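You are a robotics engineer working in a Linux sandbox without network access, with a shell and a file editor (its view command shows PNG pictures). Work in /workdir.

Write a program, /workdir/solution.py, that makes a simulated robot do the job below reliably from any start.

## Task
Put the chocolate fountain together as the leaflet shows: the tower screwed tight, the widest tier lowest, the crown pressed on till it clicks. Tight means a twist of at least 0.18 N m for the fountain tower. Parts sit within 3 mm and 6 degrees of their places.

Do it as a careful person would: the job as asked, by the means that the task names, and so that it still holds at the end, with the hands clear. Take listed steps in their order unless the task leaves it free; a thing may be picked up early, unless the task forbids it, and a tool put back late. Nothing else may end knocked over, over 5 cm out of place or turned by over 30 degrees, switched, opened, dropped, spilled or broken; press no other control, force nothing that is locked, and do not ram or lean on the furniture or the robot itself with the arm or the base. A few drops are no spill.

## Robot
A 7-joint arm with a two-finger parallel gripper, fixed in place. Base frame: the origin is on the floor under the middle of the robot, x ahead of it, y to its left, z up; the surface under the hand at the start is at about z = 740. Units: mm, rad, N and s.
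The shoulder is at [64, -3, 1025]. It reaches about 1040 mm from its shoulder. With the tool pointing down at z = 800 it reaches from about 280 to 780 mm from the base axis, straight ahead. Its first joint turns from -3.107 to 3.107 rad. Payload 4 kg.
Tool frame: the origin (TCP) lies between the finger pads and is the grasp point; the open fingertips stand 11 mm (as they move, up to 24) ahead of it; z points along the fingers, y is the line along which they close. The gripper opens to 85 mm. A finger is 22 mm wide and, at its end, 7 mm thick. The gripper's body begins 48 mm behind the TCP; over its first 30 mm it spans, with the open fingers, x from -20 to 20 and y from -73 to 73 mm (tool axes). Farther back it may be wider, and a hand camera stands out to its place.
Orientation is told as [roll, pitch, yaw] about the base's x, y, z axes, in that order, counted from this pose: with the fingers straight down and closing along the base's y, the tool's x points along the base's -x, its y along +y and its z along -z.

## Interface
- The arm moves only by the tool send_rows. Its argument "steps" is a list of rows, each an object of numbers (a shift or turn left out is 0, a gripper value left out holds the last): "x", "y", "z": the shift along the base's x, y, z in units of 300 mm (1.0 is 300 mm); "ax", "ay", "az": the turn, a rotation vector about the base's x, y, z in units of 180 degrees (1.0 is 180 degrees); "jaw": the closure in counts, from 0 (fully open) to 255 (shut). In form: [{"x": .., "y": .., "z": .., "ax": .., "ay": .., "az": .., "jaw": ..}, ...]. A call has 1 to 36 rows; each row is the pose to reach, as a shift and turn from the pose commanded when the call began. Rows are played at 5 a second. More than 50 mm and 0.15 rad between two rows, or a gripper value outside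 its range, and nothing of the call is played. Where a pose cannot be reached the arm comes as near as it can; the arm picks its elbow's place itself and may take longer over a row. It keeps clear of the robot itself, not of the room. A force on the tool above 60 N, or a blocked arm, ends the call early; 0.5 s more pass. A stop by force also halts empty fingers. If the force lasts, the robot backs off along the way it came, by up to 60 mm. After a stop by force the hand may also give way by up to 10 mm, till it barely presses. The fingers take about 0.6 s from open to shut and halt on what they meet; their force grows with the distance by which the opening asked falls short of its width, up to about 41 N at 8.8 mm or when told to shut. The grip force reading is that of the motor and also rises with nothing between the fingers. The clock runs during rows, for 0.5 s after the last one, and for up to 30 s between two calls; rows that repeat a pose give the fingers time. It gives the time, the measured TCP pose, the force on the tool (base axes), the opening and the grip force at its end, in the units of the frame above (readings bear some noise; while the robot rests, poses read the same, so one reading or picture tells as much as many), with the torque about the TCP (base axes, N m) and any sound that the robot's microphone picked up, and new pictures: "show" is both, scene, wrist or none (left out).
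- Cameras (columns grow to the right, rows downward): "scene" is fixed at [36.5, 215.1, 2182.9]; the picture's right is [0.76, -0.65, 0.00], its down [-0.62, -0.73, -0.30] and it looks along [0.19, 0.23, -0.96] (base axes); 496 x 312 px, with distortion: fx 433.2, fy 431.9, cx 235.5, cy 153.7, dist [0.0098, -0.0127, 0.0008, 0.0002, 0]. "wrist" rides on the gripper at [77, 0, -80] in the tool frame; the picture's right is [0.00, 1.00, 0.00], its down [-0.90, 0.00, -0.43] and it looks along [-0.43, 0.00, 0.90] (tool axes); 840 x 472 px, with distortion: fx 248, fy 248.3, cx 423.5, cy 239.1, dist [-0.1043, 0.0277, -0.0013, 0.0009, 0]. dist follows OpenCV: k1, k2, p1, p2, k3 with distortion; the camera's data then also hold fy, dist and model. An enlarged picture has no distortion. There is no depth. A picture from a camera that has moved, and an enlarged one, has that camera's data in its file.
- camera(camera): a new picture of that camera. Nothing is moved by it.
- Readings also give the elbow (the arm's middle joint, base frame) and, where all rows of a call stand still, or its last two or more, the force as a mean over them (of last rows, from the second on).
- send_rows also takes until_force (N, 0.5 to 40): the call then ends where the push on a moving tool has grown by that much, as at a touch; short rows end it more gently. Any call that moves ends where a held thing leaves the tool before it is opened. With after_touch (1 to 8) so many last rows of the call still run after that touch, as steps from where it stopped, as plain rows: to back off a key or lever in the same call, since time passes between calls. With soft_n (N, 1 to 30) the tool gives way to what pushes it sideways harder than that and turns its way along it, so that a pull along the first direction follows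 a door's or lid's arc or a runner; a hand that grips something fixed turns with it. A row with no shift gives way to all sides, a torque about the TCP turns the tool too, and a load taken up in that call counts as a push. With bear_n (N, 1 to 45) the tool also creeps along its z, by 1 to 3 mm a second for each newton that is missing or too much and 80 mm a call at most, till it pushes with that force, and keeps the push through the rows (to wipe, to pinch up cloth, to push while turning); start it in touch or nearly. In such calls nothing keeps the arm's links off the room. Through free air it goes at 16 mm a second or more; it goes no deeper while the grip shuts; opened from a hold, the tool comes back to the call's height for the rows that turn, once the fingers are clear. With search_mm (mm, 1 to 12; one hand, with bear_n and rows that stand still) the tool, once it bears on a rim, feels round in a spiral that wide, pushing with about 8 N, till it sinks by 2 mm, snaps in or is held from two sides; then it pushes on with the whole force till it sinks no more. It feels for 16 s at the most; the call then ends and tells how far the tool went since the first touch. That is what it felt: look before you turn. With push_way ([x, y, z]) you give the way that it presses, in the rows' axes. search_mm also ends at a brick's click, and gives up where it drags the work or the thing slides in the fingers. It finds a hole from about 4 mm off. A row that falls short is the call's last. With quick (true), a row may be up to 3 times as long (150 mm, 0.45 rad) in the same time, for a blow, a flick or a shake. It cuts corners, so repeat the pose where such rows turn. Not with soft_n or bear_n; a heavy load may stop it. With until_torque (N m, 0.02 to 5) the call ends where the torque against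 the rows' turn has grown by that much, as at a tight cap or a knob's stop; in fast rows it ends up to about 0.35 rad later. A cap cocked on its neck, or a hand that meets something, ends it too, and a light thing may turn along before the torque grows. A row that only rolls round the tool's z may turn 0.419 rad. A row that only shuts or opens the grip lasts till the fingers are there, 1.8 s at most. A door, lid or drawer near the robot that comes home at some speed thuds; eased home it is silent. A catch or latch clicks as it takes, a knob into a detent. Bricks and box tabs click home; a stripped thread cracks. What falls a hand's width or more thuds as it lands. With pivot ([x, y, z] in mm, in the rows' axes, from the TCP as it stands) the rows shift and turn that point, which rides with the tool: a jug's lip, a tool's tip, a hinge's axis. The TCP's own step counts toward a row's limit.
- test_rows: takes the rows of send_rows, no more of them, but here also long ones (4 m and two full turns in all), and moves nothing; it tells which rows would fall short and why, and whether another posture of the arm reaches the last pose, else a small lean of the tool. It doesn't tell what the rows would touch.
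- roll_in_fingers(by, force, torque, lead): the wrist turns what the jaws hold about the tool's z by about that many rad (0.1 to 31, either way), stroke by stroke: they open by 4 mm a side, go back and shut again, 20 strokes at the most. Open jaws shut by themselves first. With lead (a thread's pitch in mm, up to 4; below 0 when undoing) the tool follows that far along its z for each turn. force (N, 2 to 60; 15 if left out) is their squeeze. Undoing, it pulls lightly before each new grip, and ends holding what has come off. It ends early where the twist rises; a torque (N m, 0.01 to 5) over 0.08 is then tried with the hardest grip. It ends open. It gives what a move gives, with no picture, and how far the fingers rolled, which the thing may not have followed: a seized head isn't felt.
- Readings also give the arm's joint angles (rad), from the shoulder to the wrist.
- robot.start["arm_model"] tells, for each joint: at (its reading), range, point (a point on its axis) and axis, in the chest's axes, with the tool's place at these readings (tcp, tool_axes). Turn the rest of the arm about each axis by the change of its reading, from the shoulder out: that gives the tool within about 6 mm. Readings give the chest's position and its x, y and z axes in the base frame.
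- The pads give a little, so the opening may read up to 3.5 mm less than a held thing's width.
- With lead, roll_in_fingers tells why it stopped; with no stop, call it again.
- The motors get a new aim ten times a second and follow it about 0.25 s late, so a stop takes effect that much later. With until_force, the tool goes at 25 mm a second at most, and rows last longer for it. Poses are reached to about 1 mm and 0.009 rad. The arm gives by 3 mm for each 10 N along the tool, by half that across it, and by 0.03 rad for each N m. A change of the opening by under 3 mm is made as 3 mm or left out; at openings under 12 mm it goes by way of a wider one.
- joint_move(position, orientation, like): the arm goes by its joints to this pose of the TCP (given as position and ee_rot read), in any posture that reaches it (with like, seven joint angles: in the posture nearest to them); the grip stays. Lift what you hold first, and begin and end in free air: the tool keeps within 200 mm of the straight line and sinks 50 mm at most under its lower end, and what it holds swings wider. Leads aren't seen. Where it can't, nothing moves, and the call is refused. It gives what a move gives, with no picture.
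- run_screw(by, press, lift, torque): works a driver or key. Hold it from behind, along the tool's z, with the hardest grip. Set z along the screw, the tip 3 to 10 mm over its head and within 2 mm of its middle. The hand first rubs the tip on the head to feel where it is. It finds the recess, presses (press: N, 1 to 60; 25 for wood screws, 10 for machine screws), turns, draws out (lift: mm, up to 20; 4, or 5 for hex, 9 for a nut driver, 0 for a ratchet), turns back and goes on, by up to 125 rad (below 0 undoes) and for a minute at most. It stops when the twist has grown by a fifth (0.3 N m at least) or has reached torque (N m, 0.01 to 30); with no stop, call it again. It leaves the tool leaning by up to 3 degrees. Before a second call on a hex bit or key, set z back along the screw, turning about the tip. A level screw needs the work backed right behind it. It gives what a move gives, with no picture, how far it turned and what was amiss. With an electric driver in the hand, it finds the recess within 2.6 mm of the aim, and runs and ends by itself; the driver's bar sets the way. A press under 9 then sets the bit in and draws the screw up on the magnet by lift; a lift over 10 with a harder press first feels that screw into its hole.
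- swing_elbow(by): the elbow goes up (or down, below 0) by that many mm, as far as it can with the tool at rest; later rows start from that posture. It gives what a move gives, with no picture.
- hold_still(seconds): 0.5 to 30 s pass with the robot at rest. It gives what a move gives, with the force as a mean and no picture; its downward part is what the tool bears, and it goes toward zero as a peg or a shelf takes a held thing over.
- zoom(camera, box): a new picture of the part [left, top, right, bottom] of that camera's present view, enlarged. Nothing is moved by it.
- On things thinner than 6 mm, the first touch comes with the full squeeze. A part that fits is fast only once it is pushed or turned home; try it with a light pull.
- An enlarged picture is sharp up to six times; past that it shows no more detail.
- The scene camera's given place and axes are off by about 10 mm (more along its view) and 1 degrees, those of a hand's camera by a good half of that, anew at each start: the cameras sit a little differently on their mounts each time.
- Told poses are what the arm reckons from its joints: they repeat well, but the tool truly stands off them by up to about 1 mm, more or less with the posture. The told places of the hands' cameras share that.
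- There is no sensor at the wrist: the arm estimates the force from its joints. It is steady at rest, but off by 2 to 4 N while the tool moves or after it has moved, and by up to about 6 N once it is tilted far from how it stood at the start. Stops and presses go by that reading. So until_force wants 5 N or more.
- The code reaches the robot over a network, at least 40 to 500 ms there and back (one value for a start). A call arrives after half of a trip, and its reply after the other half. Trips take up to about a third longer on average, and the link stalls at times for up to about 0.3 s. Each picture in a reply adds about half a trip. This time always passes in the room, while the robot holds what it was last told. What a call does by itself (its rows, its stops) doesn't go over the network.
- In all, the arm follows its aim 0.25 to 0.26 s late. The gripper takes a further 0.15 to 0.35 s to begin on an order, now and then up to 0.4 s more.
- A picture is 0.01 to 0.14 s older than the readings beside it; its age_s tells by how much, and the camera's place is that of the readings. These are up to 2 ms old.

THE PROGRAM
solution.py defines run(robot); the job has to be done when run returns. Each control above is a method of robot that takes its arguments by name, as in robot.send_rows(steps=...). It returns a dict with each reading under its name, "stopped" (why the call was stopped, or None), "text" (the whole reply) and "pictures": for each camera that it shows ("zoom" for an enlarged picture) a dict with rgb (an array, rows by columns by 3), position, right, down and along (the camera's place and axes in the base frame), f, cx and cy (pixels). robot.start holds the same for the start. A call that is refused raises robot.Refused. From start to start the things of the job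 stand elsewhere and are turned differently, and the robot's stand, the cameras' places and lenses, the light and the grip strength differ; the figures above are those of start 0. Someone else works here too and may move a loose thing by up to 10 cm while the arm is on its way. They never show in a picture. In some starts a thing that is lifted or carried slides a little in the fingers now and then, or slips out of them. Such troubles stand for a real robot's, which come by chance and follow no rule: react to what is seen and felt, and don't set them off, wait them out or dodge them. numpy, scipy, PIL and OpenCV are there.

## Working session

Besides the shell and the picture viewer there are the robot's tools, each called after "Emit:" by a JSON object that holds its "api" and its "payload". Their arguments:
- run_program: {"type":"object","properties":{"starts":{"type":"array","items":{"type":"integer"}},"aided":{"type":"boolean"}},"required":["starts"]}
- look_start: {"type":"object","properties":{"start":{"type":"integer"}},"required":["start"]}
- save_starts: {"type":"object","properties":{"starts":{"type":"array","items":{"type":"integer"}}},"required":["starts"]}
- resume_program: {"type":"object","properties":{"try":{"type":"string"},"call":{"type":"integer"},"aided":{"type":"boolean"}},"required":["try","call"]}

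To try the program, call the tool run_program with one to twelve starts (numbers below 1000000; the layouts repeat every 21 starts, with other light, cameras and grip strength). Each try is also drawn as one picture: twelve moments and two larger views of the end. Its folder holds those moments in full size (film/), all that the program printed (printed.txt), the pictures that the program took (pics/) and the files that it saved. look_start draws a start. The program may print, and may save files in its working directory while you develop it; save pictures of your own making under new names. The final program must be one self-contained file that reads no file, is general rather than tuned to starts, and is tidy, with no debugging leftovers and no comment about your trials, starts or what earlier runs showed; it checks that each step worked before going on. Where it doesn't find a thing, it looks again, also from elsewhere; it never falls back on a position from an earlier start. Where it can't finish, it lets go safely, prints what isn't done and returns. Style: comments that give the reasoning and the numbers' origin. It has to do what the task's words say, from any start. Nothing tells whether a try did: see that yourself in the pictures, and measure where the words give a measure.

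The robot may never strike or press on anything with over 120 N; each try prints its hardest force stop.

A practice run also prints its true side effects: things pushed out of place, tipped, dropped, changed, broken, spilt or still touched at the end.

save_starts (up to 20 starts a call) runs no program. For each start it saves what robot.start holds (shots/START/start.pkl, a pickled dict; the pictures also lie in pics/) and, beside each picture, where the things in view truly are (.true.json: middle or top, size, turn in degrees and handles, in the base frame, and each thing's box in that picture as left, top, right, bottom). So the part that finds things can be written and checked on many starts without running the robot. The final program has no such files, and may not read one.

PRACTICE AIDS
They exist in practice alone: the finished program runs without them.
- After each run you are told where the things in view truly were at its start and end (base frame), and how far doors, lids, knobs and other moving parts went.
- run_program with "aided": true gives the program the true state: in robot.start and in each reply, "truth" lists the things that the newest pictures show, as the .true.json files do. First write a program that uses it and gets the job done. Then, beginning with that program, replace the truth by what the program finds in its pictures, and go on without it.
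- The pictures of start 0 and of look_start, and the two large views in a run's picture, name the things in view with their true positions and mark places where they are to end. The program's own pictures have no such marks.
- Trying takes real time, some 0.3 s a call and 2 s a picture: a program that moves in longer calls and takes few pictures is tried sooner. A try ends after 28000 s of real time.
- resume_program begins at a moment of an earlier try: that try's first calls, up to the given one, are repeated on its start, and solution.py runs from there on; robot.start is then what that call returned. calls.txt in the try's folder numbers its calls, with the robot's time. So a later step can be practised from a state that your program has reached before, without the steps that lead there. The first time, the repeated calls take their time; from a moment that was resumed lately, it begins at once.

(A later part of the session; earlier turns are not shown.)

```bash
cd /workdir && ls && wc -l src/*.py && cat src/10_shapes.py
```

```text
my
pics
runs
shots
solution.py
src
start0
   252 src/10_shapes.py
   240 src/20_vision.py
   287 src/30_finding.py
   191 src/40_arm.py
   258 src/50_planning.py
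   154 src/60_scout.py
   481 src/70_job.py
  1863 total
"""Puts the chocolate fountain together in the leaflet's order.

Every part is a body of revolution, so one model does for all of them: its cross-section.
The wrist camera finds a part by fitting that model to the edges in enlarged pictures, and a
planner picks a grip and a way that keep the hand clear of all else.  Each part is looked at
just before it is gripped, measured again in the fingers, and checked in its seat.
Units are mm, rad and N; places are in the base frame unless a name says otherwise.
"""
import itertools
from collections import namedtuple

import cv2
import numpy as np
from scipy.optimize import least_squares
from scipy.sparse.csgraph import dijkstra
from scipy.spatial.transform import Rotation

UP = np.array([0.0, 0.0, 1.0])
TABLE_Z = 740.0                     # told with the task
BOARD_Z = TABLE_Z + 12.0            # the parts are laid out on a board 800 x 340 x 12
BOARD_HALF = np.array([400.0, 170.0])
TABLE_HALF = np.array([458.0, 270.0])       # about the table's size, as deep as parts may have rolled
WALL_GAP = 15.0                             # a wall may rise beyond the table's end; felt at 18 mm
STAND_OFF = 60.0                            # a part is looked at from this far before it is gripped


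class Trouble(Exception):
    """A step went wrong in a way that a fresh look and another try may mend."""


class NoWay(Trouble):
    """There is no safe way to a pose; the arm is still in free air."""


class Moved(Trouble):
    """A part is seen a little off its place, and its grip has to be planned anew."""


def unit(v):
    v = np.asarray(v, float)
    return v / np.maximum(np.linalg.norm(v, axis=-1, keepdims=True), 1e-12)


def turn(rotvec):
    return Rotation.from_rotvec(rotvec).as_matrix()


def angle(a, b):
    return float(np.arccos(np.clip(np.dot(a, b), -1, 1)))


def heading(azimuth):
    return np.stack([np.cos(azimuth), np.sin(azimuth), np.zeros_like(azimuth)], -1)


def turn_onto(a, b):
    """The least turn that takes direction a to direction b."""
    n = np.cross(a, b)
    return turn(angle(a, b) * (unit(n) if np.linalg.norm(n) > 1e-9 else across(a)[0]))


def across(axis):
    """Two unit vectors square to the axis and to each other."""
    e = unit(np.cross(axis, [1.0, 0, 0] if abs(axis[0]) < 0.9 else [0, 1.0, 0]))
    return e, np.cross(axis, e)


# ------------------------------------------------------------------------------- the parts

NEAR = 110        # distances to a part are told up to here: the wrist's radius and a margin
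WALL = 100


class Shape:
    """A body of revolution.  section: its (radius, height) corners, outside upward;
    rims: the corners that show as sharp circles; walls: the sides that show an outline; marks: the
    edges (a rim, or WALL + a wall) that tell it from its like, or one of its ends from the other."""

    def __init__(self, name, colour, section, rims, walls, marks=()):
        self.name, self.colour, self.marks = name, colour, marks or rims[:1]
        self.section = np.array(section, float)
        self.rims, self.walls = rims, walls
        self.radius, self.height = self.section.max(0)
        self.size = np.hypot(self.radius, self.height / 2)
        # Signed distance to the section on a 1 mm grid, for clearances.
        r, z = np.meshgrid(np.arange(0, self.radius + NEAR + 1), np.arange(-NEAR, self.height + NEAR + 1), indexing='ij')
        p = np.stack([r, z], -1)[:, :, None]
        a, d = self.section, np.roll(self.section, -1, 0) - self.section
        t = np.clip(((p - a) * d).sum(-1) / (d * d).sum(-1), 0, 1)
        gaps = np.linalg.norm(p - a - t[..., None] * d, axis=-1)
        gaps[..., (a[:, 0] == 0) & (d[:, 0] == 0)] = np.inf       # the axis is no surface
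        s = (p[..., 1] + 1e-3 - a[:, 1]) / np.where(d[:, 1] == 0, 1e-9, d[:, 1])
        inside = ((s > 0) & (s <= 1) & (a[:, 0] + s * d[:, 0] > p[..., 0] + 1e-3)).sum(-1) % 2
        self.field = (gaps.min(-1) * (1 - 2 * inside)).astype(np.float32)


def tier_shape(name, radius, height):
    """A domed skirt under a collar; the bore and the collar are alike on all tiers."""
    neck = height - 14.5
    return Shape(name, 'grey',
                 [(radius, 0), (0.55 * radius + 11, 0.62 * neck), (22.2, neck), (22.2, height), (18.7, height),
                  (17.5, height - 1.3), (17.5, height - 17.3), (21, height - 18), (radius - 2.5, 0)],
                 rims=[0, 2, 3, 5, 6], walls=[2])


# The sections were measured in enlarged pictures of the parts, to about 0.3 mm.
MOTOR = Shape('motor', 'red',
              [(77.5, 0), (77.7, 16), (67.8, 77.8), (60, 82), (12, 85), (12, 105), (10, 108.3), (0, 108.3), (0, 0)],
              rims=[1, 2, 5, 6], walls=[1, 4])
BOWL = Shape('bowl', 'grey', [(66, 0), (92, 42), (89.5, 42), (63.4, 4.2), (12.4, 4), (12.5, 0)],
             rims=[1, 3, 4, 5], walls=[0])
RING = Shape('sealing ring', 'blue', [(24, 0), (24, 6), (14, 6), (12.5, 4.8), (12.5, 1.2), (14, 0)],
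             rims=[1, 0, 3, 4], walls=[])
TOWER = Shape('tower', 'grey',
              [(23.1, 0), (21.1, 40), (17, 40), (17, 190), (15.55, 193), (13.85, 193), (13.85, 0)],
              rims=[0, 1, 2, 4, 5, 6], walls=[0, 2], marks=[0, 1, WALL])
AUGER = Shape('auger', 'grey',
              [(5, 0), (11, 8), (11, 160), (5, 163), (7, 168), (7, 201), (6, 202), (0, 202), (0, 0)],
              rims=[5], walls=[1, 4], marks=[5, WALL + 4])
SLEEVE = Shape('spacer sleeve', 'dark', [(21, 0), (21, 22), (17.5, 22), (17.5, 0)],
               rims=[0, 1, 2, 3], walls=[0], marks=[1, WALL])
CROWN = Shape('crown', 'red',
              [(21.4, 0), (21.4, 12), (29, 28), (26, 28), (13.5, 12.2), (16.8, 12), (16.8, 1.3), (18, 0)],
              rims=[2, 0, 3, 4, 6], walls=[0, 1])
TIERS = [tier_shape('widest tier', 68, 36), tier_shape('wide tier', 57, 34),
         tier_shape('narrow tier', 46, 32), tier_shape('narrowest tier', 35, 30)]
# What is built onto the board: a cup for the auger, a peg, and a stand for the ring.
HOLDER = Shape('holder', None, [(22, 0), (22, 40), (12.5, 40), (12.5, 0)], rims=[0, 1, 2], walls=[0])
PEG = Shape('peg', None, [(11, 0), (11, 30), (0, 30), (0, 0)], rims=[0, 1], walls=[0])
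STAND = Shape('stand', None, [(18, 0), (18, 8), (11, 8), (11, 14), (0, 14), (0, 0)], rims=[3], walls=[])
FIXTURES = {HOLDER: (234, 115), PEG: (149, 114), STAND: (-136, 120)}      # in the board's own frame


class Body(namedtuple('Body', 'shape foot axis')):
    """A shape at a place: foot is the middle of its lower end, axis points to its upper end."""

    def at(self, height):
        return self.foot + height * self.axis

    @property
    def middle(self):
        return self.at(self.shape.height / 2)

    @property
    def top(self):
        return self.at(self.shape.height)

    def moved(self, p, R):
        """From the tool's frame to the base frame, with the tool at (p, R)."""
        return Body(self.shape, p + R @ self.foot, R @ self.axis)

    def seen_from(self, p, R):
        """From the base frame to the frame of a tool at (p, R)."""
        return Body(self.shape, (self.foot - p) @ R, self.axis @ R)

    def lowest(self):
        r, z = self.shape.section.T
        return self.foot[2] + (z * self.axis[2] - r * np.hypot(*self.axis[:2])).min()

    def distance(self, points):
        """Signed distance from the points to the surface, told up to NEAR."""
        d = points - self.foot
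        z = d @ self.axis
        r = np.sqrt(np.maximum((d * d).sum(-1) - z * z, 0))
        field = self.shape.field
        return field[np.minimum(r + 0.5, len(field) - 1).astype(int),
                     np.clip(z + NEAR + 0.5, 0, field.shape[1] - 1).astype(int)]

    def skin(self, spacing=9.0):
        """Points that cover the surface."""
        e, f = across(self.axis)
        points = []
        for a, b in zip(self.shape.section, np.roll(self.shape.section, -1, 0)):
            for r, z in np.linspace(a, b, int(np.linalg.norm(b - a) / spacing) + 1, endpoint=False):
                t = np.linspace(0, 2 * np.pi, int(2 * np.pi * r / spacing) + 1, endpoint=False)
                points.append(self.at(z) + r * (np.outer(np.cos(t), e) + np.outer(np.sin(t), f)))
        return np.vstack(points)

    def hides(self, points, eye):
        """Which points have this body between them and the eye: rays against its cones."""
        o, d = points - self.foot, unit(eye - points)
        oz, dz = (o @ self.axis)[:, None], (d @ self.axis)[:, None]
        r0, z0 = self.shape.section.T
        dr, dh = (np.roll(self.shape.section, -1, 0) - self.shape.section).T
        dh = np.where(dh == 0, 1e-3, dh)
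        m, n = r0 + dr / dh * (oz - z0), dr / dh * dz
        a = 1 - dz * dz - n * n
        b = (o * d).sum(1)[:, None] - oz * dz - m * n
        disc = b * b - a * ((o * o).sum(1)[:, None] - oz * oz - m * m)
        hit = np.zeros(a.shape, bool)
        for sign in (-1, 1):
            t = (sign * np.sqrt(np.maximum(disc, 0)) - b) / np.where(np.abs(a) < 1e-12, 1e-12, a)
            part = (oz + t * dz - z0) / dh
            hit |= (disc > 1e-6) & (t > 1.0) & (part >= 0) & (part <= 1)
        return hit.any(1)

    def outline(self, eye, count=48):
        """The edges that face the eye: points, their tangents and which edge each is on."""
        section, d = self.shape.section, eye - self.foot
        eye_z = d @ self.axis
        eye_r = np.linalg.norm(d - eye_z * self.axis)
        e = unit(d - eye_z * self.axis) if eye_r > 1e-6 else across(self.axis)[0]
        f = np.cross(self.axis, e)
        spacing = 2 * np.pi * max(self.shape.radius, self.shape.height / 4) / count
        points, tangents, lifts, labels = [], [], [], []
        for i in self.shape.rims:
            r, z = section[i]
            t = np.linspace(0, 2 * np.pi, max(int(2 * np.pi * r / spacing), count // 2), endpoint=False)
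            out = np.outer(np.cos(t), e) + np.outer(np.sin(t), f)
            points.append(self.at(z) + r * out)
            tangents.append(np.cross(self.axis, out))
            lifts.append(0 * out)
            labels += [i] * len(t)
        for i in self.shape.walls:
            (r0, z0), (r1, z1) = section[i], section[i + 1]
            cos = (r0 + (r1 - r0) / (z1 - z0) * (eye_z - z0)) / max(eye_r, 1e-6)
            if abs(cos) > 0.97:
                continue
            n = max(int((z1 - z0) / spacing), 3)
            s = (np.arange(n)[:, None] + 0.5) / n
            for sign in (-1, 1):
                out = cos * e + sign * np.sqrt(1 - cos * cos) * f
                a, b = self.at(z0) + r0 * out, self.at(z1) + r1 * out
                points.append(a + s * (b - a))
                tangents.append(np.tile(unit(b - a), (n, 1)))
                lifts.append(np.tile(0.05 * out, (n, 1)))      # lest a wall hide its own outline
                labels += [WALL + i] * n
        points, tangents, lifts = np.vstack(points), np.vstack(tangents), np.vstack(lifts)
        seen = ~self.hides(points + lifts, eye)
        return points[seen], tangents[seen], np.array(labels)[seen]


# -------------------------------------------------------------------------------- the hand

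CAMERA_AT = np.array([77.0, 0.0, -80.0])                       # told with the task
CAMERA_AXES = unit([[0, 1, 0], [-0.902, 0, -0.432], [-0.432, 0, 0.902]])   # right, down, along


def tip_ahead(gap):
    """The fingertips swing on 57 mm links: 11 mm ahead of the TCP when open, 24 when shut."""
    return 11 + 0.93 * (np.sqrt(57.2 ** 2 - (gap / 2 - 4.9) ** 2) - 43.1)


def finger_boxes(gap):
    """(low, high) corners in the tool frame of what the wrist camera sees of the hand."""
    tip, y = tip_ahead(gap), gap / 2
    boxes = [([-20, -42, -100], [20, 42, -54])]
    for x, y0, y1, z0, z1 in ((11, y + 0.5, y + 7, tip - 38, tip - 0.5), (11, y + 0.5, y + 12, tip - 45, tip - 6),
                              (19, y + 2, y + 14, tip - 56, tip - 43), (19, 8 + y / 2, y + 14, tip - 90, tip - 56),
                              (13, y + 8, y + 33, tip - 62, tip - 40), (13, y + 20, y + 44, tip - 95, tip - 54)):
        boxes += [([-x, y0, z0], [x, y1, z1]), ([-x, -y1, z0], [x, -y0, z1])]
    return np.array(boxes, float)
```

```bash
cd /workdir && cat src/20_vision.py
```

```text
# ------------------------------------------------------------------- pictures and fitting

class View:
    """An enlarged picture (these have no distortion).  For the wrist camera it also holds the
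    tool's pose and the error of the camera's mount: a shift and a turn in the tool's axes."""

    def __init__(self, picture, tool=None, gap=85.0, mount=None):
        self.rgb, self.tool, self.gap = picture['rgb'], tool, gap
        self.told_eye = np.array(picture['position'], float)
        self.told_axes = Rotation.from_matrix([picture[k] for k in ('right', 'down', 'along')]).as_matrix()
        self.f, self.centre = picture['f'], np.array([picture['cx'], picture['cy']])
        self.mount = np.zeros(6) if mount is None else mount
        # Logarithms make an edge count alike in light and in shade.
        self.log = cv2.GaussianBlur(np.log(self.rgb.astype(np.float32) + 24), (0, 0), 1.0)
        self.edge_cache = {}
        self.held = None       # a part in the fingers, which hides others
        self.berth = 1.5       # mm round the fingers that count as hidden too

    @classmethod
    def planned(cls, p, R, gap, mount=None):
        """A blank view, at a third of the size, that tells what the camera would see from a pose."""
        right, down, along = CAMERA_AXES @ R.T
        return cls(dict(rgb=np.zeros((148, 280, 3)), position=p + R @ CAMERA_AT, right=right, down=down, along=along,
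                        f=83.0, cx=140.0, cy=74.0), (p, R), gap, mount)

    @property
    def eye(self):
        return self.told_eye if self.tool is None else self.told_eye + self.tool[1] @ self.mount[:3]

    @property
    def axes(self):
        return self.told_axes if self.tool is None else self.told_axes @ turn(self.tool[1] @ self.mount[3:]).T

    def pixel(self, points):
        c = (points - self.eye) @ self.axes.T
        return self.centre + self.f * c[..., :2] / np.maximum(c[..., 2:], 1.0)

    def ray(self, pixel):
        xy = (np.asarray(pixel, float) - self.centre) / self.f
        return unit(np.concatenate([xy, np.ones_like(xy[..., :1])], -1) @ self.axes)

    def on_level(self, pixel, z):
        ray = self.ray(pixel)
        return self.eye + ray * (z - self.eye[2]) / np.minimum(ray[..., 2:], -0.05)

    def scale(self, point):
        """Pixels per mm at that point."""
        return self.f / max((point - self.eye) @ self.axes[2], 30.0)

    def shows(self, points, border=4):
        """Which points are inside the picture and not behind the fingers."""
        uv = self.pixel(points)
        seen = ((uv > border) & (uv < np.array(self.rgb.shape[1::-1]) - 1 - border)).all(-1)
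        seen &= (points - self.eye) @ self.axes[2] > 20
        if self.tool is not None:
            p, R = self.tool
            eye, d = (self.eye - p) @ R, (points - self.eye) @ R
            boxes = finger_boxes(self.gap) + np.array([[-self.berth], [self.berth]])
            t = (boxes - eye)[None] / np.where(np.abs(d) < 1e-9, 1e-9, d)[:, None, None]
            near, far = t.min(2).max(-1), t.max(2).min(-1)
            seen &= ~((near < far) & (near < 1) & (far > 0)).any(1)
        return seen

    def edges_of(self, body, others=(), count=48):
        """The body's edges in this picture: points, pixels, normals and edge labels."""
        points, tangents, labels = body.outline(self.eye, count)
        seen = self.shows(points)
        for other in [*others, self.held]:
            if other is not None and seen.any():
                seen[seen] = ~other.hides(points[seen], self.eye)
        points, tangents = points[seen], tangents[seen]
        uv = self.pixel(points)
        t = unit(self.pixel(points + 0.1 * tangents) - uv)
        return points, uv, t[:, ::-1] * [-1, 1], labels[seen]

    def find_steps(self, uv, normals, reach):
        """Offset and strength of the best colour step along each normal, within reach pixels."""
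        s = np.arange(-reach - 1, reach + 2)
        line = uv[:, None] + normals[:, None] * s[:, None]
        aside = normals[:, None, ::-1] * [-1, 1]
        colour = sum(cv2.remap(self.log, (line + k * aside).astype(np.float32), None, cv2.INTER_LINEAR,
                               borderMode=cv2.BORDER_REPLICATE) for k in (-2, 0, 2)) / 3
        step = np.linalg.norm(colour[:, 2:] - colour[:, :-2], axis=2)
        a, b, c = step[:, :-2], step[:, 1:-1], step[:, 2:]
        merit = np.sqrt(b) * ((b >= a) & (b >= c)) * np.exp(-0.5 * (s[2:-2] / (0.6 * reach)) ** 2)
        i, j = np.arange(len(uv)), merit.argmax(1)
        a, b, c = a[i, j], b[i, j], c[i, j]
        offset = s[2:-2][j] + np.clip(0.5 * (a - c) / np.minimum(a - 2 * b + c, -1e-6), -1, 1)
        return offset, np.where(merit[i, j] > 0, b, 0)

    def edge_maps(self, shrink):
        """For eight directions: how much more the colour changes across than along."""
        if shrink not in self.edge_cache:
            small = cv2.resize(self.log, None, fx=1 / shrink, fy=1 / shrink, interpolation=cv2.INTER_AREA)
            gx, gy = cv2.Sobel(small, -1, 1, 0) / 4, cv2.Sobel(small, -1, 0, 1) / 4
            rise = [np.linalg.norm(gx * np.cos(t) + gy * np.sin(t), axis=2) for t in np.arange(8) * np.pi / 8]
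            maps = [np.maximum(rise[k] - rise[(k + 4) % 8], 0) for k in range(8)]
            self.edge_cache[shrink] = np.array([cv2.GaussianBlur(m / (m + 0.15), (0, 0), 0.7) for m in maps],
                                               np.float32)
        return self.edge_cache[shrink]


def slide(body, view, reach, others=(), level=True):
    """Shifts the body by up to reach mm to where its edges match the picture best; it keeps its
    height if level, else its distance.  Gives the match (0..1) and the shifted body."""
    scale = view.scale(body.middle)
    shrink = int(np.clip(round(scale * max(0.8, body.shape.size / 70)), 1, 8))
    maps = view.edge_maps(shrink)
    _, uv, normals, _ = view.edges_of(body, others)
    if len(uv) < 12:
        return 0.0, body
    n = int(reach * scale / shrink) + 1
    bins = np.round(np.arctan2(normals[:, 1], normals[:, 0]) * 8 / np.pi).astype(int) % 8
    total = np.zeros((2 * n + 1, 2 * n + 1), np.float32)
    for (x, y), k in zip(np.round((uv + 0.5) / shrink - 0.5).astype(int), bins):
        x0, y0 = max(x - n, 0), max(y - n, 0)
        patch = maps[k, y0:y + n + 1, x0:x + n + 1]
        total[y0 - y + n:y0 - y + n + patch.shape[0], x0 - x + n:x0 - x + n + patch.shape[1]] += patch
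    y, x = np.unravel_index(total.argmax(), total.shape)
    pixel = view.pixel(body.middle) + shrink * np.array([x - n, y - n])
    middle = (view.on_level(pixel, body.middle[2]) if level
              else view.eye + view.ray(pixel) * np.linalg.norm(body.middle - view.eye))
    return float(total.max()) / len(uv), body._replace(foot=body.foot + middle - body.middle)


POSE_JITTER, AIM_JITTER = 0.4, 0.002     # mm and rad; poses are told to about 1 mm at worst


class Fit(namedtuple('Fit', 'body match marks shown weight')):
    """match: the share of the edges in view that was found; marks: that of the marks alone; shown: the
    share of the outline that the best view shows; weight: the inverse covariance of place and lean."""

    @property
    def merit(self):
        """How sure it is that this very part is there: a few edges, or those that it shares with
        its like, may match by chance."""
        return min(self.match, (self.match + 2 * self.marks) / 3) * min(2 * self.shown, 1)


def fit(start, views, others=(), slack=(30.0, 30.0, 30.0), lean=0.5, axes=np.eye(3), guess=None):
    """Draws the body's edges onto those in the views by Gauss-Newton steps.  It may leave its
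    place by about slack (mm, along the columns of axes) and its axis by about lean (rad)."""
    body = guess or start
    prior = np.zeros((6, 6))
    prior[:3, :3] = axes @ np.diag(1 / np.square(slack)) @ axes.T
    prior[3:, 3:] = axes @ np.diag(np.ones(3) / np.square(lean)) @ axes.T
    jitter = [np.zeros(2) for _ in views]      # pixels: the arm's told pose is a little off in each view
    for within in (3.0, 3.0, 1.8, 1.8, 1.2, 1.0, 0.8, 0.8, 0.8):      # mm
        weight, pull, found, follow = np.zeros((6, 6)), np.zeros(6), {}, {}
        for k, view in enumerate(views):
            points, uv, normals, labels = view.edges_of(body, others, 72)
            if len(uv) < 8:
                continue
            scale = view.scale(body.middle)
            pixels = max(int(within * scale), 2) + 1
            offset, strength = view.find_steps(uv + jitter[k], normals, pixels)
            c = (points - view.eye) @ view.axes.T
            grad = view.f / c[:, 2:] * np.c_[normals, -(normals * c[:, :2]).sum(1) / c[:, 2]] @ view.axes
            J = np.c_[grad, np.cross(points - body.middle, grad)]
            # An edge point is good to about a pixel, and neighbours share their errors.
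            w = 0.3 * strength / (strength + 0.1) / (1 + (offset / (0.3 * pixels)) ** 2) / max(1, scale / 4) ** 2
            weight += J.T @ (J * w[:, None])
            pull += J.T @ (w * offset)
            if len(views) > 1:
                stiff = 1 / ((POSE_JITTER * scale) ** 2 + (AIM_JITTER * view.f) ** 2)
                mixed = J.T @ (normals * w[:, None])
                give = np.linalg.inv(normals.T @ (normals * w[:, None]) + stiff * np.eye(2))
                own = normals.T @ (w * offset) - stiff * jitter[k]
                weight -= mixed @ give @ mixed.T
                pull -= mixed @ give @ own
                follow[k] = give @ own, give @ mixed.T
            tolerance = max(1.0, 0.4 * scale)
            found[view] = np.clip(strength / 0.06 - 0.3, 0, 1) * np.exp(-0.5 * (offset / tolerance) ** 2), labels
        if not found:
            return Fit(start, 0.0, 0.0, 0.0, weight)
        drift = np.r_[body.middle - start.middle, np.cross(start.axis, body.axis)]
        spin = np.r_[0, 0, 0, body.axis]                        # turning about the axis shows nothing
        step = np.linalg.solve(weight + prior + 1e9 * np.outer(spin, spin), pull - prior @ drift)
        for k, (own, shared) in follow.items():
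            jitter[k] += own - shared @ step
        axis = turn(step[3:]) @ body.axis
        body = Body(body.shape, body.middle + step[:3] - axis * body.shape.height / 2, axis)
    view = max(found, key=lambda v: len(found[v][0]))
    shown = len(found[view][0]) / len(body.outline(view.eye, 72)[0])
    found, labels = np.hstack(list(found.values()))
    marks = np.isin(labels, body.shape.marks)
    return Fit(body, found.mean(), found[marks].mean() if marks.sum() > 3 else found.mean(), shown, weight)


def best_fit(start, views, others, slack, lean, axes=np.eye(3), tries=16):
    """Gleams on steel and edges that run side by side can catch a fit; so it is begun from several
    poses, drawn round the expected one and round the best so far."""
    draw = np.random.default_rng(0).standard_normal

    def merit(seen):
        drift = np.r_[(seen.body.middle - start.middle) @ axes / slack, np.cross(start.axis, seen.body.axis) @ axes / lean]
        return seen.match - 0.01 * drift @ drift

    best = fit(start, views, others, slack, lean, axes)
    for k in range(tries):
        if best.match > 0.9:
            break
        base, spread = (best.body, 0.5) if k % 2 else (start, min(k / 4, 1))
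        axis = turn(spread * axes @ (draw(3) * lean)) @ base.axis
        guess = Body(base.shape, base.middle + spread * axes @ (draw(3) * slack) - axis * base.shape.height / 2, axis)
        guess = slide(guess, views[k // 2 % len(views)], 2 * max(slack), others, level=False)[1]
        best = max(best, fit(start, views, others, slack, lean, axes, guess), key=merit)
    return best


def calibrate(motor, views):
    """Finds the error of the wrist camera's mount from views of the motor out of several
    directions: with the right mount they all put it at one place on the board.  Sets the mount,
    which the views share, and gives the motor and by how much the views still disagree."""
    mount, misfit = views[0].mount, np.inf
    for reach in (25, 8, 2):
        sightings = []
        for view in views:
            tries = [slide(motor._replace(foot=motor.foot + d * view.axes[2]), view, reach, level=False)
                     for d in np.linspace(-reach, reach, 9)]
            seen = fit(max(tries, key=lambda t: t[0])[1], [view], lean=0.01)
            if seen.match > 0.5:
                spread = np.linalg.inv(seen.weight[:3, :3] + 1e-3 * np.eye(3)) + 0.3 ** 2 * np.eye(3)
                sightings.append((view, view.axes @ (seen.body.middle - view.eye),
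                                  np.linalg.cholesky(np.linalg.inv(view.axes @ spread @ view.axes.T)).T))
        if len(sightings) < (2 if reach > 2 else 4):
            return motor, np.inf

        def errors(x):
            mount[:] = x[:6]
            middle = np.r_[x[6:], motor.middle[2]]
            return np.concatenate([w @ (view.axes @ (middle - view.eye) - c) for view, c, w in sightings]
                                  + [x[:3] / 8, x[3:6] / 0.012])       # the told errors of the mount

        x = least_squares(errors, np.r_[mount, motor.foot[:2]], x_scale=[1, 1, 1, .003, .003, .003, 1, 1]).x
        misfit = np.abs(errors(x)[:-6]).max()
        motor = motor._replace(foot=np.r_[x[6:], motor.foot[2]])
    return motor, misfit
```

```bash
cd /workdir && cat src/30_finding.py
```

```text
# ------------------------------------------------------------ finding the board and the parts

class Slab(namedtuple('Slab', 'middle yaw half')):
    """The board, or the table's front part: u runs along it, v across and away from the robot."""

    @property
    def axes(self):
        return np.array([heading(self.yaw), heading(self.yaw + np.pi / 2), UP])

    def point(self, u, v, z=BOARD_Z):
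        return np.stack(np.broadcast_arrays(u, v, z), -1) @ self.axes + self.middle * [1, 1, 0]

    def local(self, points):
        return (points - self.middle * [1, 1, 0]) @ self.axes.T

    def beyond(self, points):
        """How far the points are outside its ends and its sides."""
        return np.abs(self.local(points)[..., :2]) - self.half


class Bench(namedtuple('Bench', 'table board leaflet')):
    """What stays put.  The leaflet is given by its lower edge, from which it leans back."""

    def fixtures(self):
        return [Body(shape, self.board.point(*place), UP) for shape, place in FIXTURES.items()]

    def floor(self, points):
        return np.where(self.board.beyond(points).max(-1) < 0, BOARD_Z, TABLE_Z)

    def to_floor(self, points):
        """Signed distance to the board or the table under it."""
        out = np.concatenate([self.board.beyond(points), points[..., 2:] - BOARD_Z], -1)
        box = np.linalg.norm(np.maximum(out, 0), axis=-1) + np.minimum(out.max(-1), 0)
        return np.minimum(box, points[..., 2] - TABLE_Z)

    def to_leaflet(self, points):
        """It leans back by some 35 degrees; 25 leaves room for error."""
        u, v, z = np.moveaxis(self.leaflet.local(points), -1, 0)
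        return np.maximum(np.abs(u) - self.leaflet.half[0], 0.42 * (z - TABLE_Z) - 0.91 * v)

    def rest(self, shape, middle, axis):
        """The body with its middle over that place, let down till it touches."""
        body = Body(shape, middle - axis * shape.height / 2, axis)
        skin = body.skin()
        return body._replace(foot=body.foot + UP * (self.floor(skin) - skin[:, 2]).max())


def rise_across(views, points, measure):
    """For rows of points on the table: how a measure of the colour rises from row to row, as the
    mean along the row.  Steps are clipped, so that a few things lying across count for little."""
    total = count = 0
    for view in views:
        seen = cv2.remap(view.log, view.pixel(points).astype(np.float32), None, cv2.INTER_LINEAR,
                         borderValue=(np.nan,) * 3) @ measure
        rise = np.clip(np.pad(seen[4:] - seen[:-4], ((2, 2), (0, 0))), -0.12, 0.12)
        total, count = total + np.nansum(rise, 1), count + np.isfinite(rise).sum(1)
    return total / np.maximum(count, points.shape[1] / 2)


def find_table(views, near, yaws, reach):
    """The table's front edge and its two ends: there warm wood meets grey floor or wall.  Gives
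    how clear they are, and the table's front part (as deep as parts may lie)."""
    shifts, warmth, best = np.arange(-reach, reach, reach / 60)[:, None], np.array([1, 0, -1]), (-1, None)
    for yaw in yaws:
        frame = Slab(near, yaw, None)
        front = rise_across(views, frame.point(np.arange(-400, 400, 6), shifts - TABLE_HALF[1], TABLE_Z), warmth)
        v = shifts[front.argmax(), 0]
        along = v + np.arange(10, 400, 6) - TABLE_HALF[1]
        ends = [rise_across(views, frame.point(side * (TABLE_HALF[0] - shifts), along, TABLE_Z), warmth)
                for side in (-1, 1)]
        left, right = [shifts[end.argmax(), 0] for end in ends]
        merit = (2 * front.max() + ends[0].max() + ends[1].max()) / 4
        if merit > best[0]:
            best = merit, Slab(frame.point((left - right) / 2, v), yaw, TABLE_HALF - [(left + right) / 2, 0])
    return best


def find_board(views, table):
    """The board lies about midway along the table's front, nearly square to it; it casts a thin shadow."""
    shifts, light, best = np.arange(-35, 35, 1.0)[:, None], np.ones(3) / 3, (-1, None)
    start = table.point(0, BOARD_HALF[1] + 30 - table.half[1])
    for yaw in table.yaw + np.radians(np.arange(-4, 4.1, 0.25)):
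        frame, place, merit = Slab(start, yaw, BOARD_HALF), [], 0
        for k, rows in enumerate((lambda a, b: frame.point(a, b), lambda a, b: frame.point(b, a))):
            along, clear = np.arange(5 - BOARD_HALF[1 - k], BOARD_HALF[1 - k], 3), 0
            for side in (-1, 1):
                points = rows(shifts + side * BOARD_HALF[k], along)
                inside = table.beyond(points)[..., k].max(1) < -8
                clear = clear + np.where(inside, -side * rise_across(views, points, light), -1)
            place.append(shifts[clear.argmax(), 0])
            merit += clear.max() * BOARD_HALF[1 - k]
        if merit > best[0]:
            best = merit, Slab(frame.point(*place), yaw, BOARD_HALF)
    return best[1]


def colour_maps(view, board):
    """How red, blue, grey or dark each pixel is beside the board, which cancels the colour cast."""
    grid = board.point(*np.meshgrid(np.arange(-390, 400, 15), np.arange(-160, 170, 15))).reshape(-1, 3)
    x, y = view.pixel(grid[view.shows(grid)]).astype(int).T
    d = view.log - np.median(view.log[y, x] if len(x) > 50 else view.log.reshape(-1, 3), 0)
    red, blue, light = d[..., 0] - d[..., 1], d[..., 2] - d[..., :2].mean(2), d.mean(2)
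    around = cv2.resize(cv2.medianBlur(np.clip(128 + 60 * light[::8, ::8], 0, 255).astype(np.uint8), 19),
                        light.shape[::-1]) / 60 - 128 / 60
    red, blue, grey, dark = np.clip(np.float32([red / 0.12 - 1, blue / 0.15 - 4, blue / 0.12 - 0.4,
                                                (around - light) / 0.35 - 0.4]), 0, 1)
    return dict(red=red, blue=blue, grey=grey * (1 - blue), dark=dark * (1 - red))


def find_leaflet(views, table, board):
    """The leaflet's lower edge: the front of a grey patch behind the board that is wider than any part."""
    step = 4
    u, v = np.meshgrid(np.arange(15 - table.half[0], table.half[0] - 15, step), np.arange(-130, 330, step), indexing='ij')
    points = table.point(u, v + 100, TABLE_Z)
    seen = np.array([cv2.remap(colour_maps(view, board)['grey'], view.pixel(points).astype(np.float32), None,
                               cv2.INTER_LINEAR, borderValue=np.nan) for view in views])
    grey = np.nansum(seen, 0) > 0.5 * np.isfinite(seen).sum(0) - 0.01          # unseen counts as grey
    grey &= board.local(points)[..., 1] > BOARD_HALF[1]
    grey = cv2.morphologyEx(cv2.morphologyEx(grey.astype(np.uint8), cv2.MORPH_CLOSE, np.ones((3, 3))), cv2.MORPH_OPEN,
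                            cv2.getStructuringElement(cv2.MORPH_ELLIPSE, (15, 15)))
    front = points[np.arange(len(u)), np.where(grey.any(1), grey.argmax(1), -1)]
    best = None, None
    for i, j in itertools.combinations(range(0, len(front), 6), 2):
        edge = Slab(front[i], np.arctan2(*(front[j] - front[i])[1::-1]), None)
        off = edge.local(front)[:, 1]
        on = (np.abs(off) < 5) & (table.local(front)[:, 1] < table.half[1])
        merit = on.sum() - 3 * (off < -10).sum()
        if on.any() and (best[0] is None or merit > best[0]):
            low, high = edge.local(front[on])[[0, -1], 0]
            best = merit, Slab(edge.point((low + high) / 2, 0), edge.yaw, np.array([(high - low) / 2 + 25, 0]))
    return best[1] or Slab(table.point(0, table.half[1]), table.yaw, table.half)


def repeats(body, bodies):
    """How many of the bodies are that shape at that place."""
    return sum(other.shape is body.shape and np.linalg.norm(other.middle - body.middle) < 12 for other in bodies)


class Search:
    """Looks for parts in a set of views.  Colour proposes places, edges decide; what has been
    found is painted out, so that it isn't taken for something else."""

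    def __init__(self, views, bench, known=(), misses=()):
        self.views, self.bench, self.board, self.known, self.misses = views, bench, bench.board, [], misses
        self.colours = [colour_maps(view, bench.board) for view in views]
        for view, maps in zip(views, self.colours):
            # Floor, wall and leaflet are grey or dark as well.
            below = view.on_level(np.moveaxis(np.indices(view.rgb.shape[:2])[::-1], 0, -1), TABLE_Z)
            off = np.abs(bench.table.local(below)[..., :2] - [0, 200]) > bench.table.half + [-3, 197]
            for name in ('grey', 'dark'):
                maps[name][off.any(-1) | (bench.to_leaflet(below) < 5)] = np.nan
        for body in known:
            self.paint_out(body)

    def paint_out(self, body):
        self.known.append(body)
        for view, maps in zip(self.views, self.colours):
            hull = cv2.convexHull(np.clip(view.pixel(body.skin()), -2000, 2000).astype(np.int32))
            for colour in maps.values():
                cv2.fillConvexPoly(colour, hull, np.nan)

    def share(self, colour, points):
        """For sets of points: the mean of that colour over those that show."""
        total = count = 0
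        for view, maps in zip(self.views, self.colours):
            value = cv2.remap(maps[colour], view.pixel(points).astype(np.float32), None,
                              cv2.INTER_NEAREST, borderValue=np.nan)
            total, count = total + np.nansum(value, 1), count + np.isfinite(value).sum(1)
        return total / np.maximum(count, 0.6 * points.shape[1])

    def seeds(self, shape, axes, number):
        """The places and axes where the part's colour fills its outline best, and not its surroundings."""
        u, v = np.meshgrid(np.arange(-460, 461, 7.0), np.arange(-215, 331, 7.0))
        places, merits = self.board.point(u, v).reshape(-1, 3), []
        places[:, 2] = self.bench.floor(places)
        for axis in axes:
            body = Body(shape, -axis * shape.height / 2, axis)
            lift, colour = -UP * body.lowest(), shape.colour
            skin, out = body.skin(), heading(np.arange(16) * np.pi / 8)
            inside = skin[np.linspace(0, len(skin) - 1, 24).astype(int)]
            around = skin[(skin @ out.T).argmax(0)] + 9 * out
            if shape is TOWER and abs(axis[2]) > 0.9:
                # Upright steel mirrors the board; only the bore stands out.
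                colour, inside, around = 'dark', UP * shape.height / 2 + 7 * out, UP * shape.height / 2 + 22 * out
            elif shape.height > 100 and abs(axis[2]) < 0.9:
                # Lying steel mirrors the board too, save along its middle line.
                inside = np.outer(np.linspace(-0.45, 0.45, 16) * shape.height, axis)
                around = np.vstack([inside[::2] + side * (shape.radius + 8) * np.cross(UP, axis) for side in (1, -1)])
            merit = self.share(colour, places[:, None] + lift + inside[::4])
            some = merit > 0.3
            merit[some] = (self.share(colour, places[some, None] + lift + inside)
                           - 0.7 * self.share(colour, places[some, None] + lift + around)) if some.any() else 0
            merits.append(merit * some)
        merits = np.array(merits)
        for _ in range(number):
            k, i = np.unravel_index(merits.argmax(), merits.shape)
            if merits[k, i] < 0.25:
                return
            merits[:, np.linalg.norm(places - places[i], axis=1) < 0.7 * shape.radius + 6] = 0
            yield places[i], axes[k]

    def variants(self, shape, place, axis):
        """The ways in which the part may rest there; over the board's edge it leans outward."""
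        if abs(axis[2]) < 0.9:
            axes = [sign * turn(UP * a) @ (axis * (1 - UP)) + UP * pitch for sign in (1, -1) for a in (-0.07, 0, 0.07)
                    for pitch in (-0.1, -0.03, 0.04)]
            if shape.height < 2 * shape.radius:
                axes = [turn(UP * a) @ axis for a in np.arange(12) * np.pi / 6]
            return [self.bench.rest(shape, place, unit(a)) for a in axes]
        bodies = [self.bench.rest(shape, place, axis)]
        if shape.height > 100:
            return bodies
        if shape is RING:
            bodies.append(bodies[0]._replace(foot=bodies[0].foot + 8 * UP))        # on its stand
        outward = self.board.axes[:2] * np.sign(self.board.local(place)[:2, None])
        outward = list(outward[self.board.beyond(place) > -20])
        for out in outward + [unit(a + b) for a, b in itertools.combinations(outward, 2)]:
            bodies += [self.bench.rest(shape, place, turn_onto(UP, unit(UP + s * out)) @ axis)
                       for s in (0.15, 0.3, 0.45, 0.65) if s < 16 / shape.radius]
        return bodies

    def recall(self, bodies):
        """Those of the bodies that are still seen at their places, or whose places don't show."""
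        kept = []
        for body in bodies:
            others = self.known + [other for other in bodies if other is not body]
            seen = fit(body, self.views, others, slack=(2, 2, 1), lean=0.03)
            if seen.shown < 0.5 or seen.merit > 0.35:
                kept.append(body if seen.shown < 0.5 else seen.body)
        for body in kept:
            self.paint_out(body)
        return kept

    def fits_near(self, bodies, reach):
        """Slides each body in the views that show most of it, and fits the two that match best."""
        tries = []
        for body in bodies:
            slid = [slide(body, view, reach, self.known) for view in self.views
                    if len(view.edges_of(body, self.known)[0]) > 0.5 * len(body.outline(view.eye)[0])]
            tries += sorted(slid, key=lambda t: -t[0])[:1]
        return [fit(body, self.views, self.known, slack=(10, 10, 3), lean=0.1)
                for _, body in sorted(tries, key=lambda t: -t[0])[:2]]

    def find(self, shape, axes, number=1, least=0.45):
        """The best fits of that shape, so many at most, and none with less than the least merit."""
        fits, seeds = [], list(self.seeds(shape, axes, 5 + 2 * number))
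        if shape is AUGER:          # so slender a thing may not stand out by its colour
            seeds.append((self.board.point(*FIXTURES[HOLDER]), UP))
        for place, axis in seeds:
            # A small part's patch of colour doesn't tell which way up it is.
            for way in [axis] if shape.height > 100 else {round(a[2], 2): a for a in axes}.values():
                fits += self.fits_near(self.variants(shape, place, way), 10 + shape.size / 10)
        if shape.height > 100 and fits:
            # A lying tube matches anywhere along its line and either way round; its ends have to decide.
            body = max(fits, key=lambda f: f.match).body
            for sign in (1, -1) if abs(body.axis[2]) < 0.9 else ():
                fits += self.fits_near([other for other in self.variants(shape, body.middle, body.axis)
                                        if sign * other.axis @ body.axis > 0], 70)
            fits.append(best_fit(max(fits, key=self.merit).body, self.views, self.known, (5, 5, 3), 0.04, tries=8))
        found = []
        for seen in sorted(fits, key=lambda f: -self.merit(f)):
            if len(found) < number and seen.merit > least and self.is_free(seen.body):
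                sunk = max(-self.bench.to_floor(seen.body.skin()).min(), 0)
                found.append(seen._replace(body=seen.body._replace(foot=seen.body.foot + sunk * UP)))
                self.paint_out(found[-1].body)
        return found

    def merit(self, seen):
        """What was not there on a closer look yields to other finds, but isn't ruled out."""
        return seen.merit if not repeats(seen.body, self.misses) else 0.3 * seen.merit

    def is_free(self, body):
        """Whether the body rests on the board or the table and runs through nothing known."""
        skin = body.skin()
        table = self.bench.table
        on_table = (table.beyond(body.middle)[0] < 5 and table.local(body.middle)[1] > 5 - table.half[1]
                    and self.bench.to_leaflet(body.middle) > 0)
        return on_table and -5 < self.bench.to_floor(skin).min() < 12 and all(
            np.linalg.norm(body.middle - other.middle) > 0.7 * (body.shape.radius + other.shape.radius)
            and np.mean(other.distance(skin) < -0.7) < 0.04 for other in self.known)


LYING = list(heading(np.arange(24) * np.pi / 24))
# How else than upright a part may come to rest after a fall; the tower may be laid out so, too.
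FALLEN = {SLEEVE: LYING[::6], AUGER: LYING, TOWER: LYING}
```

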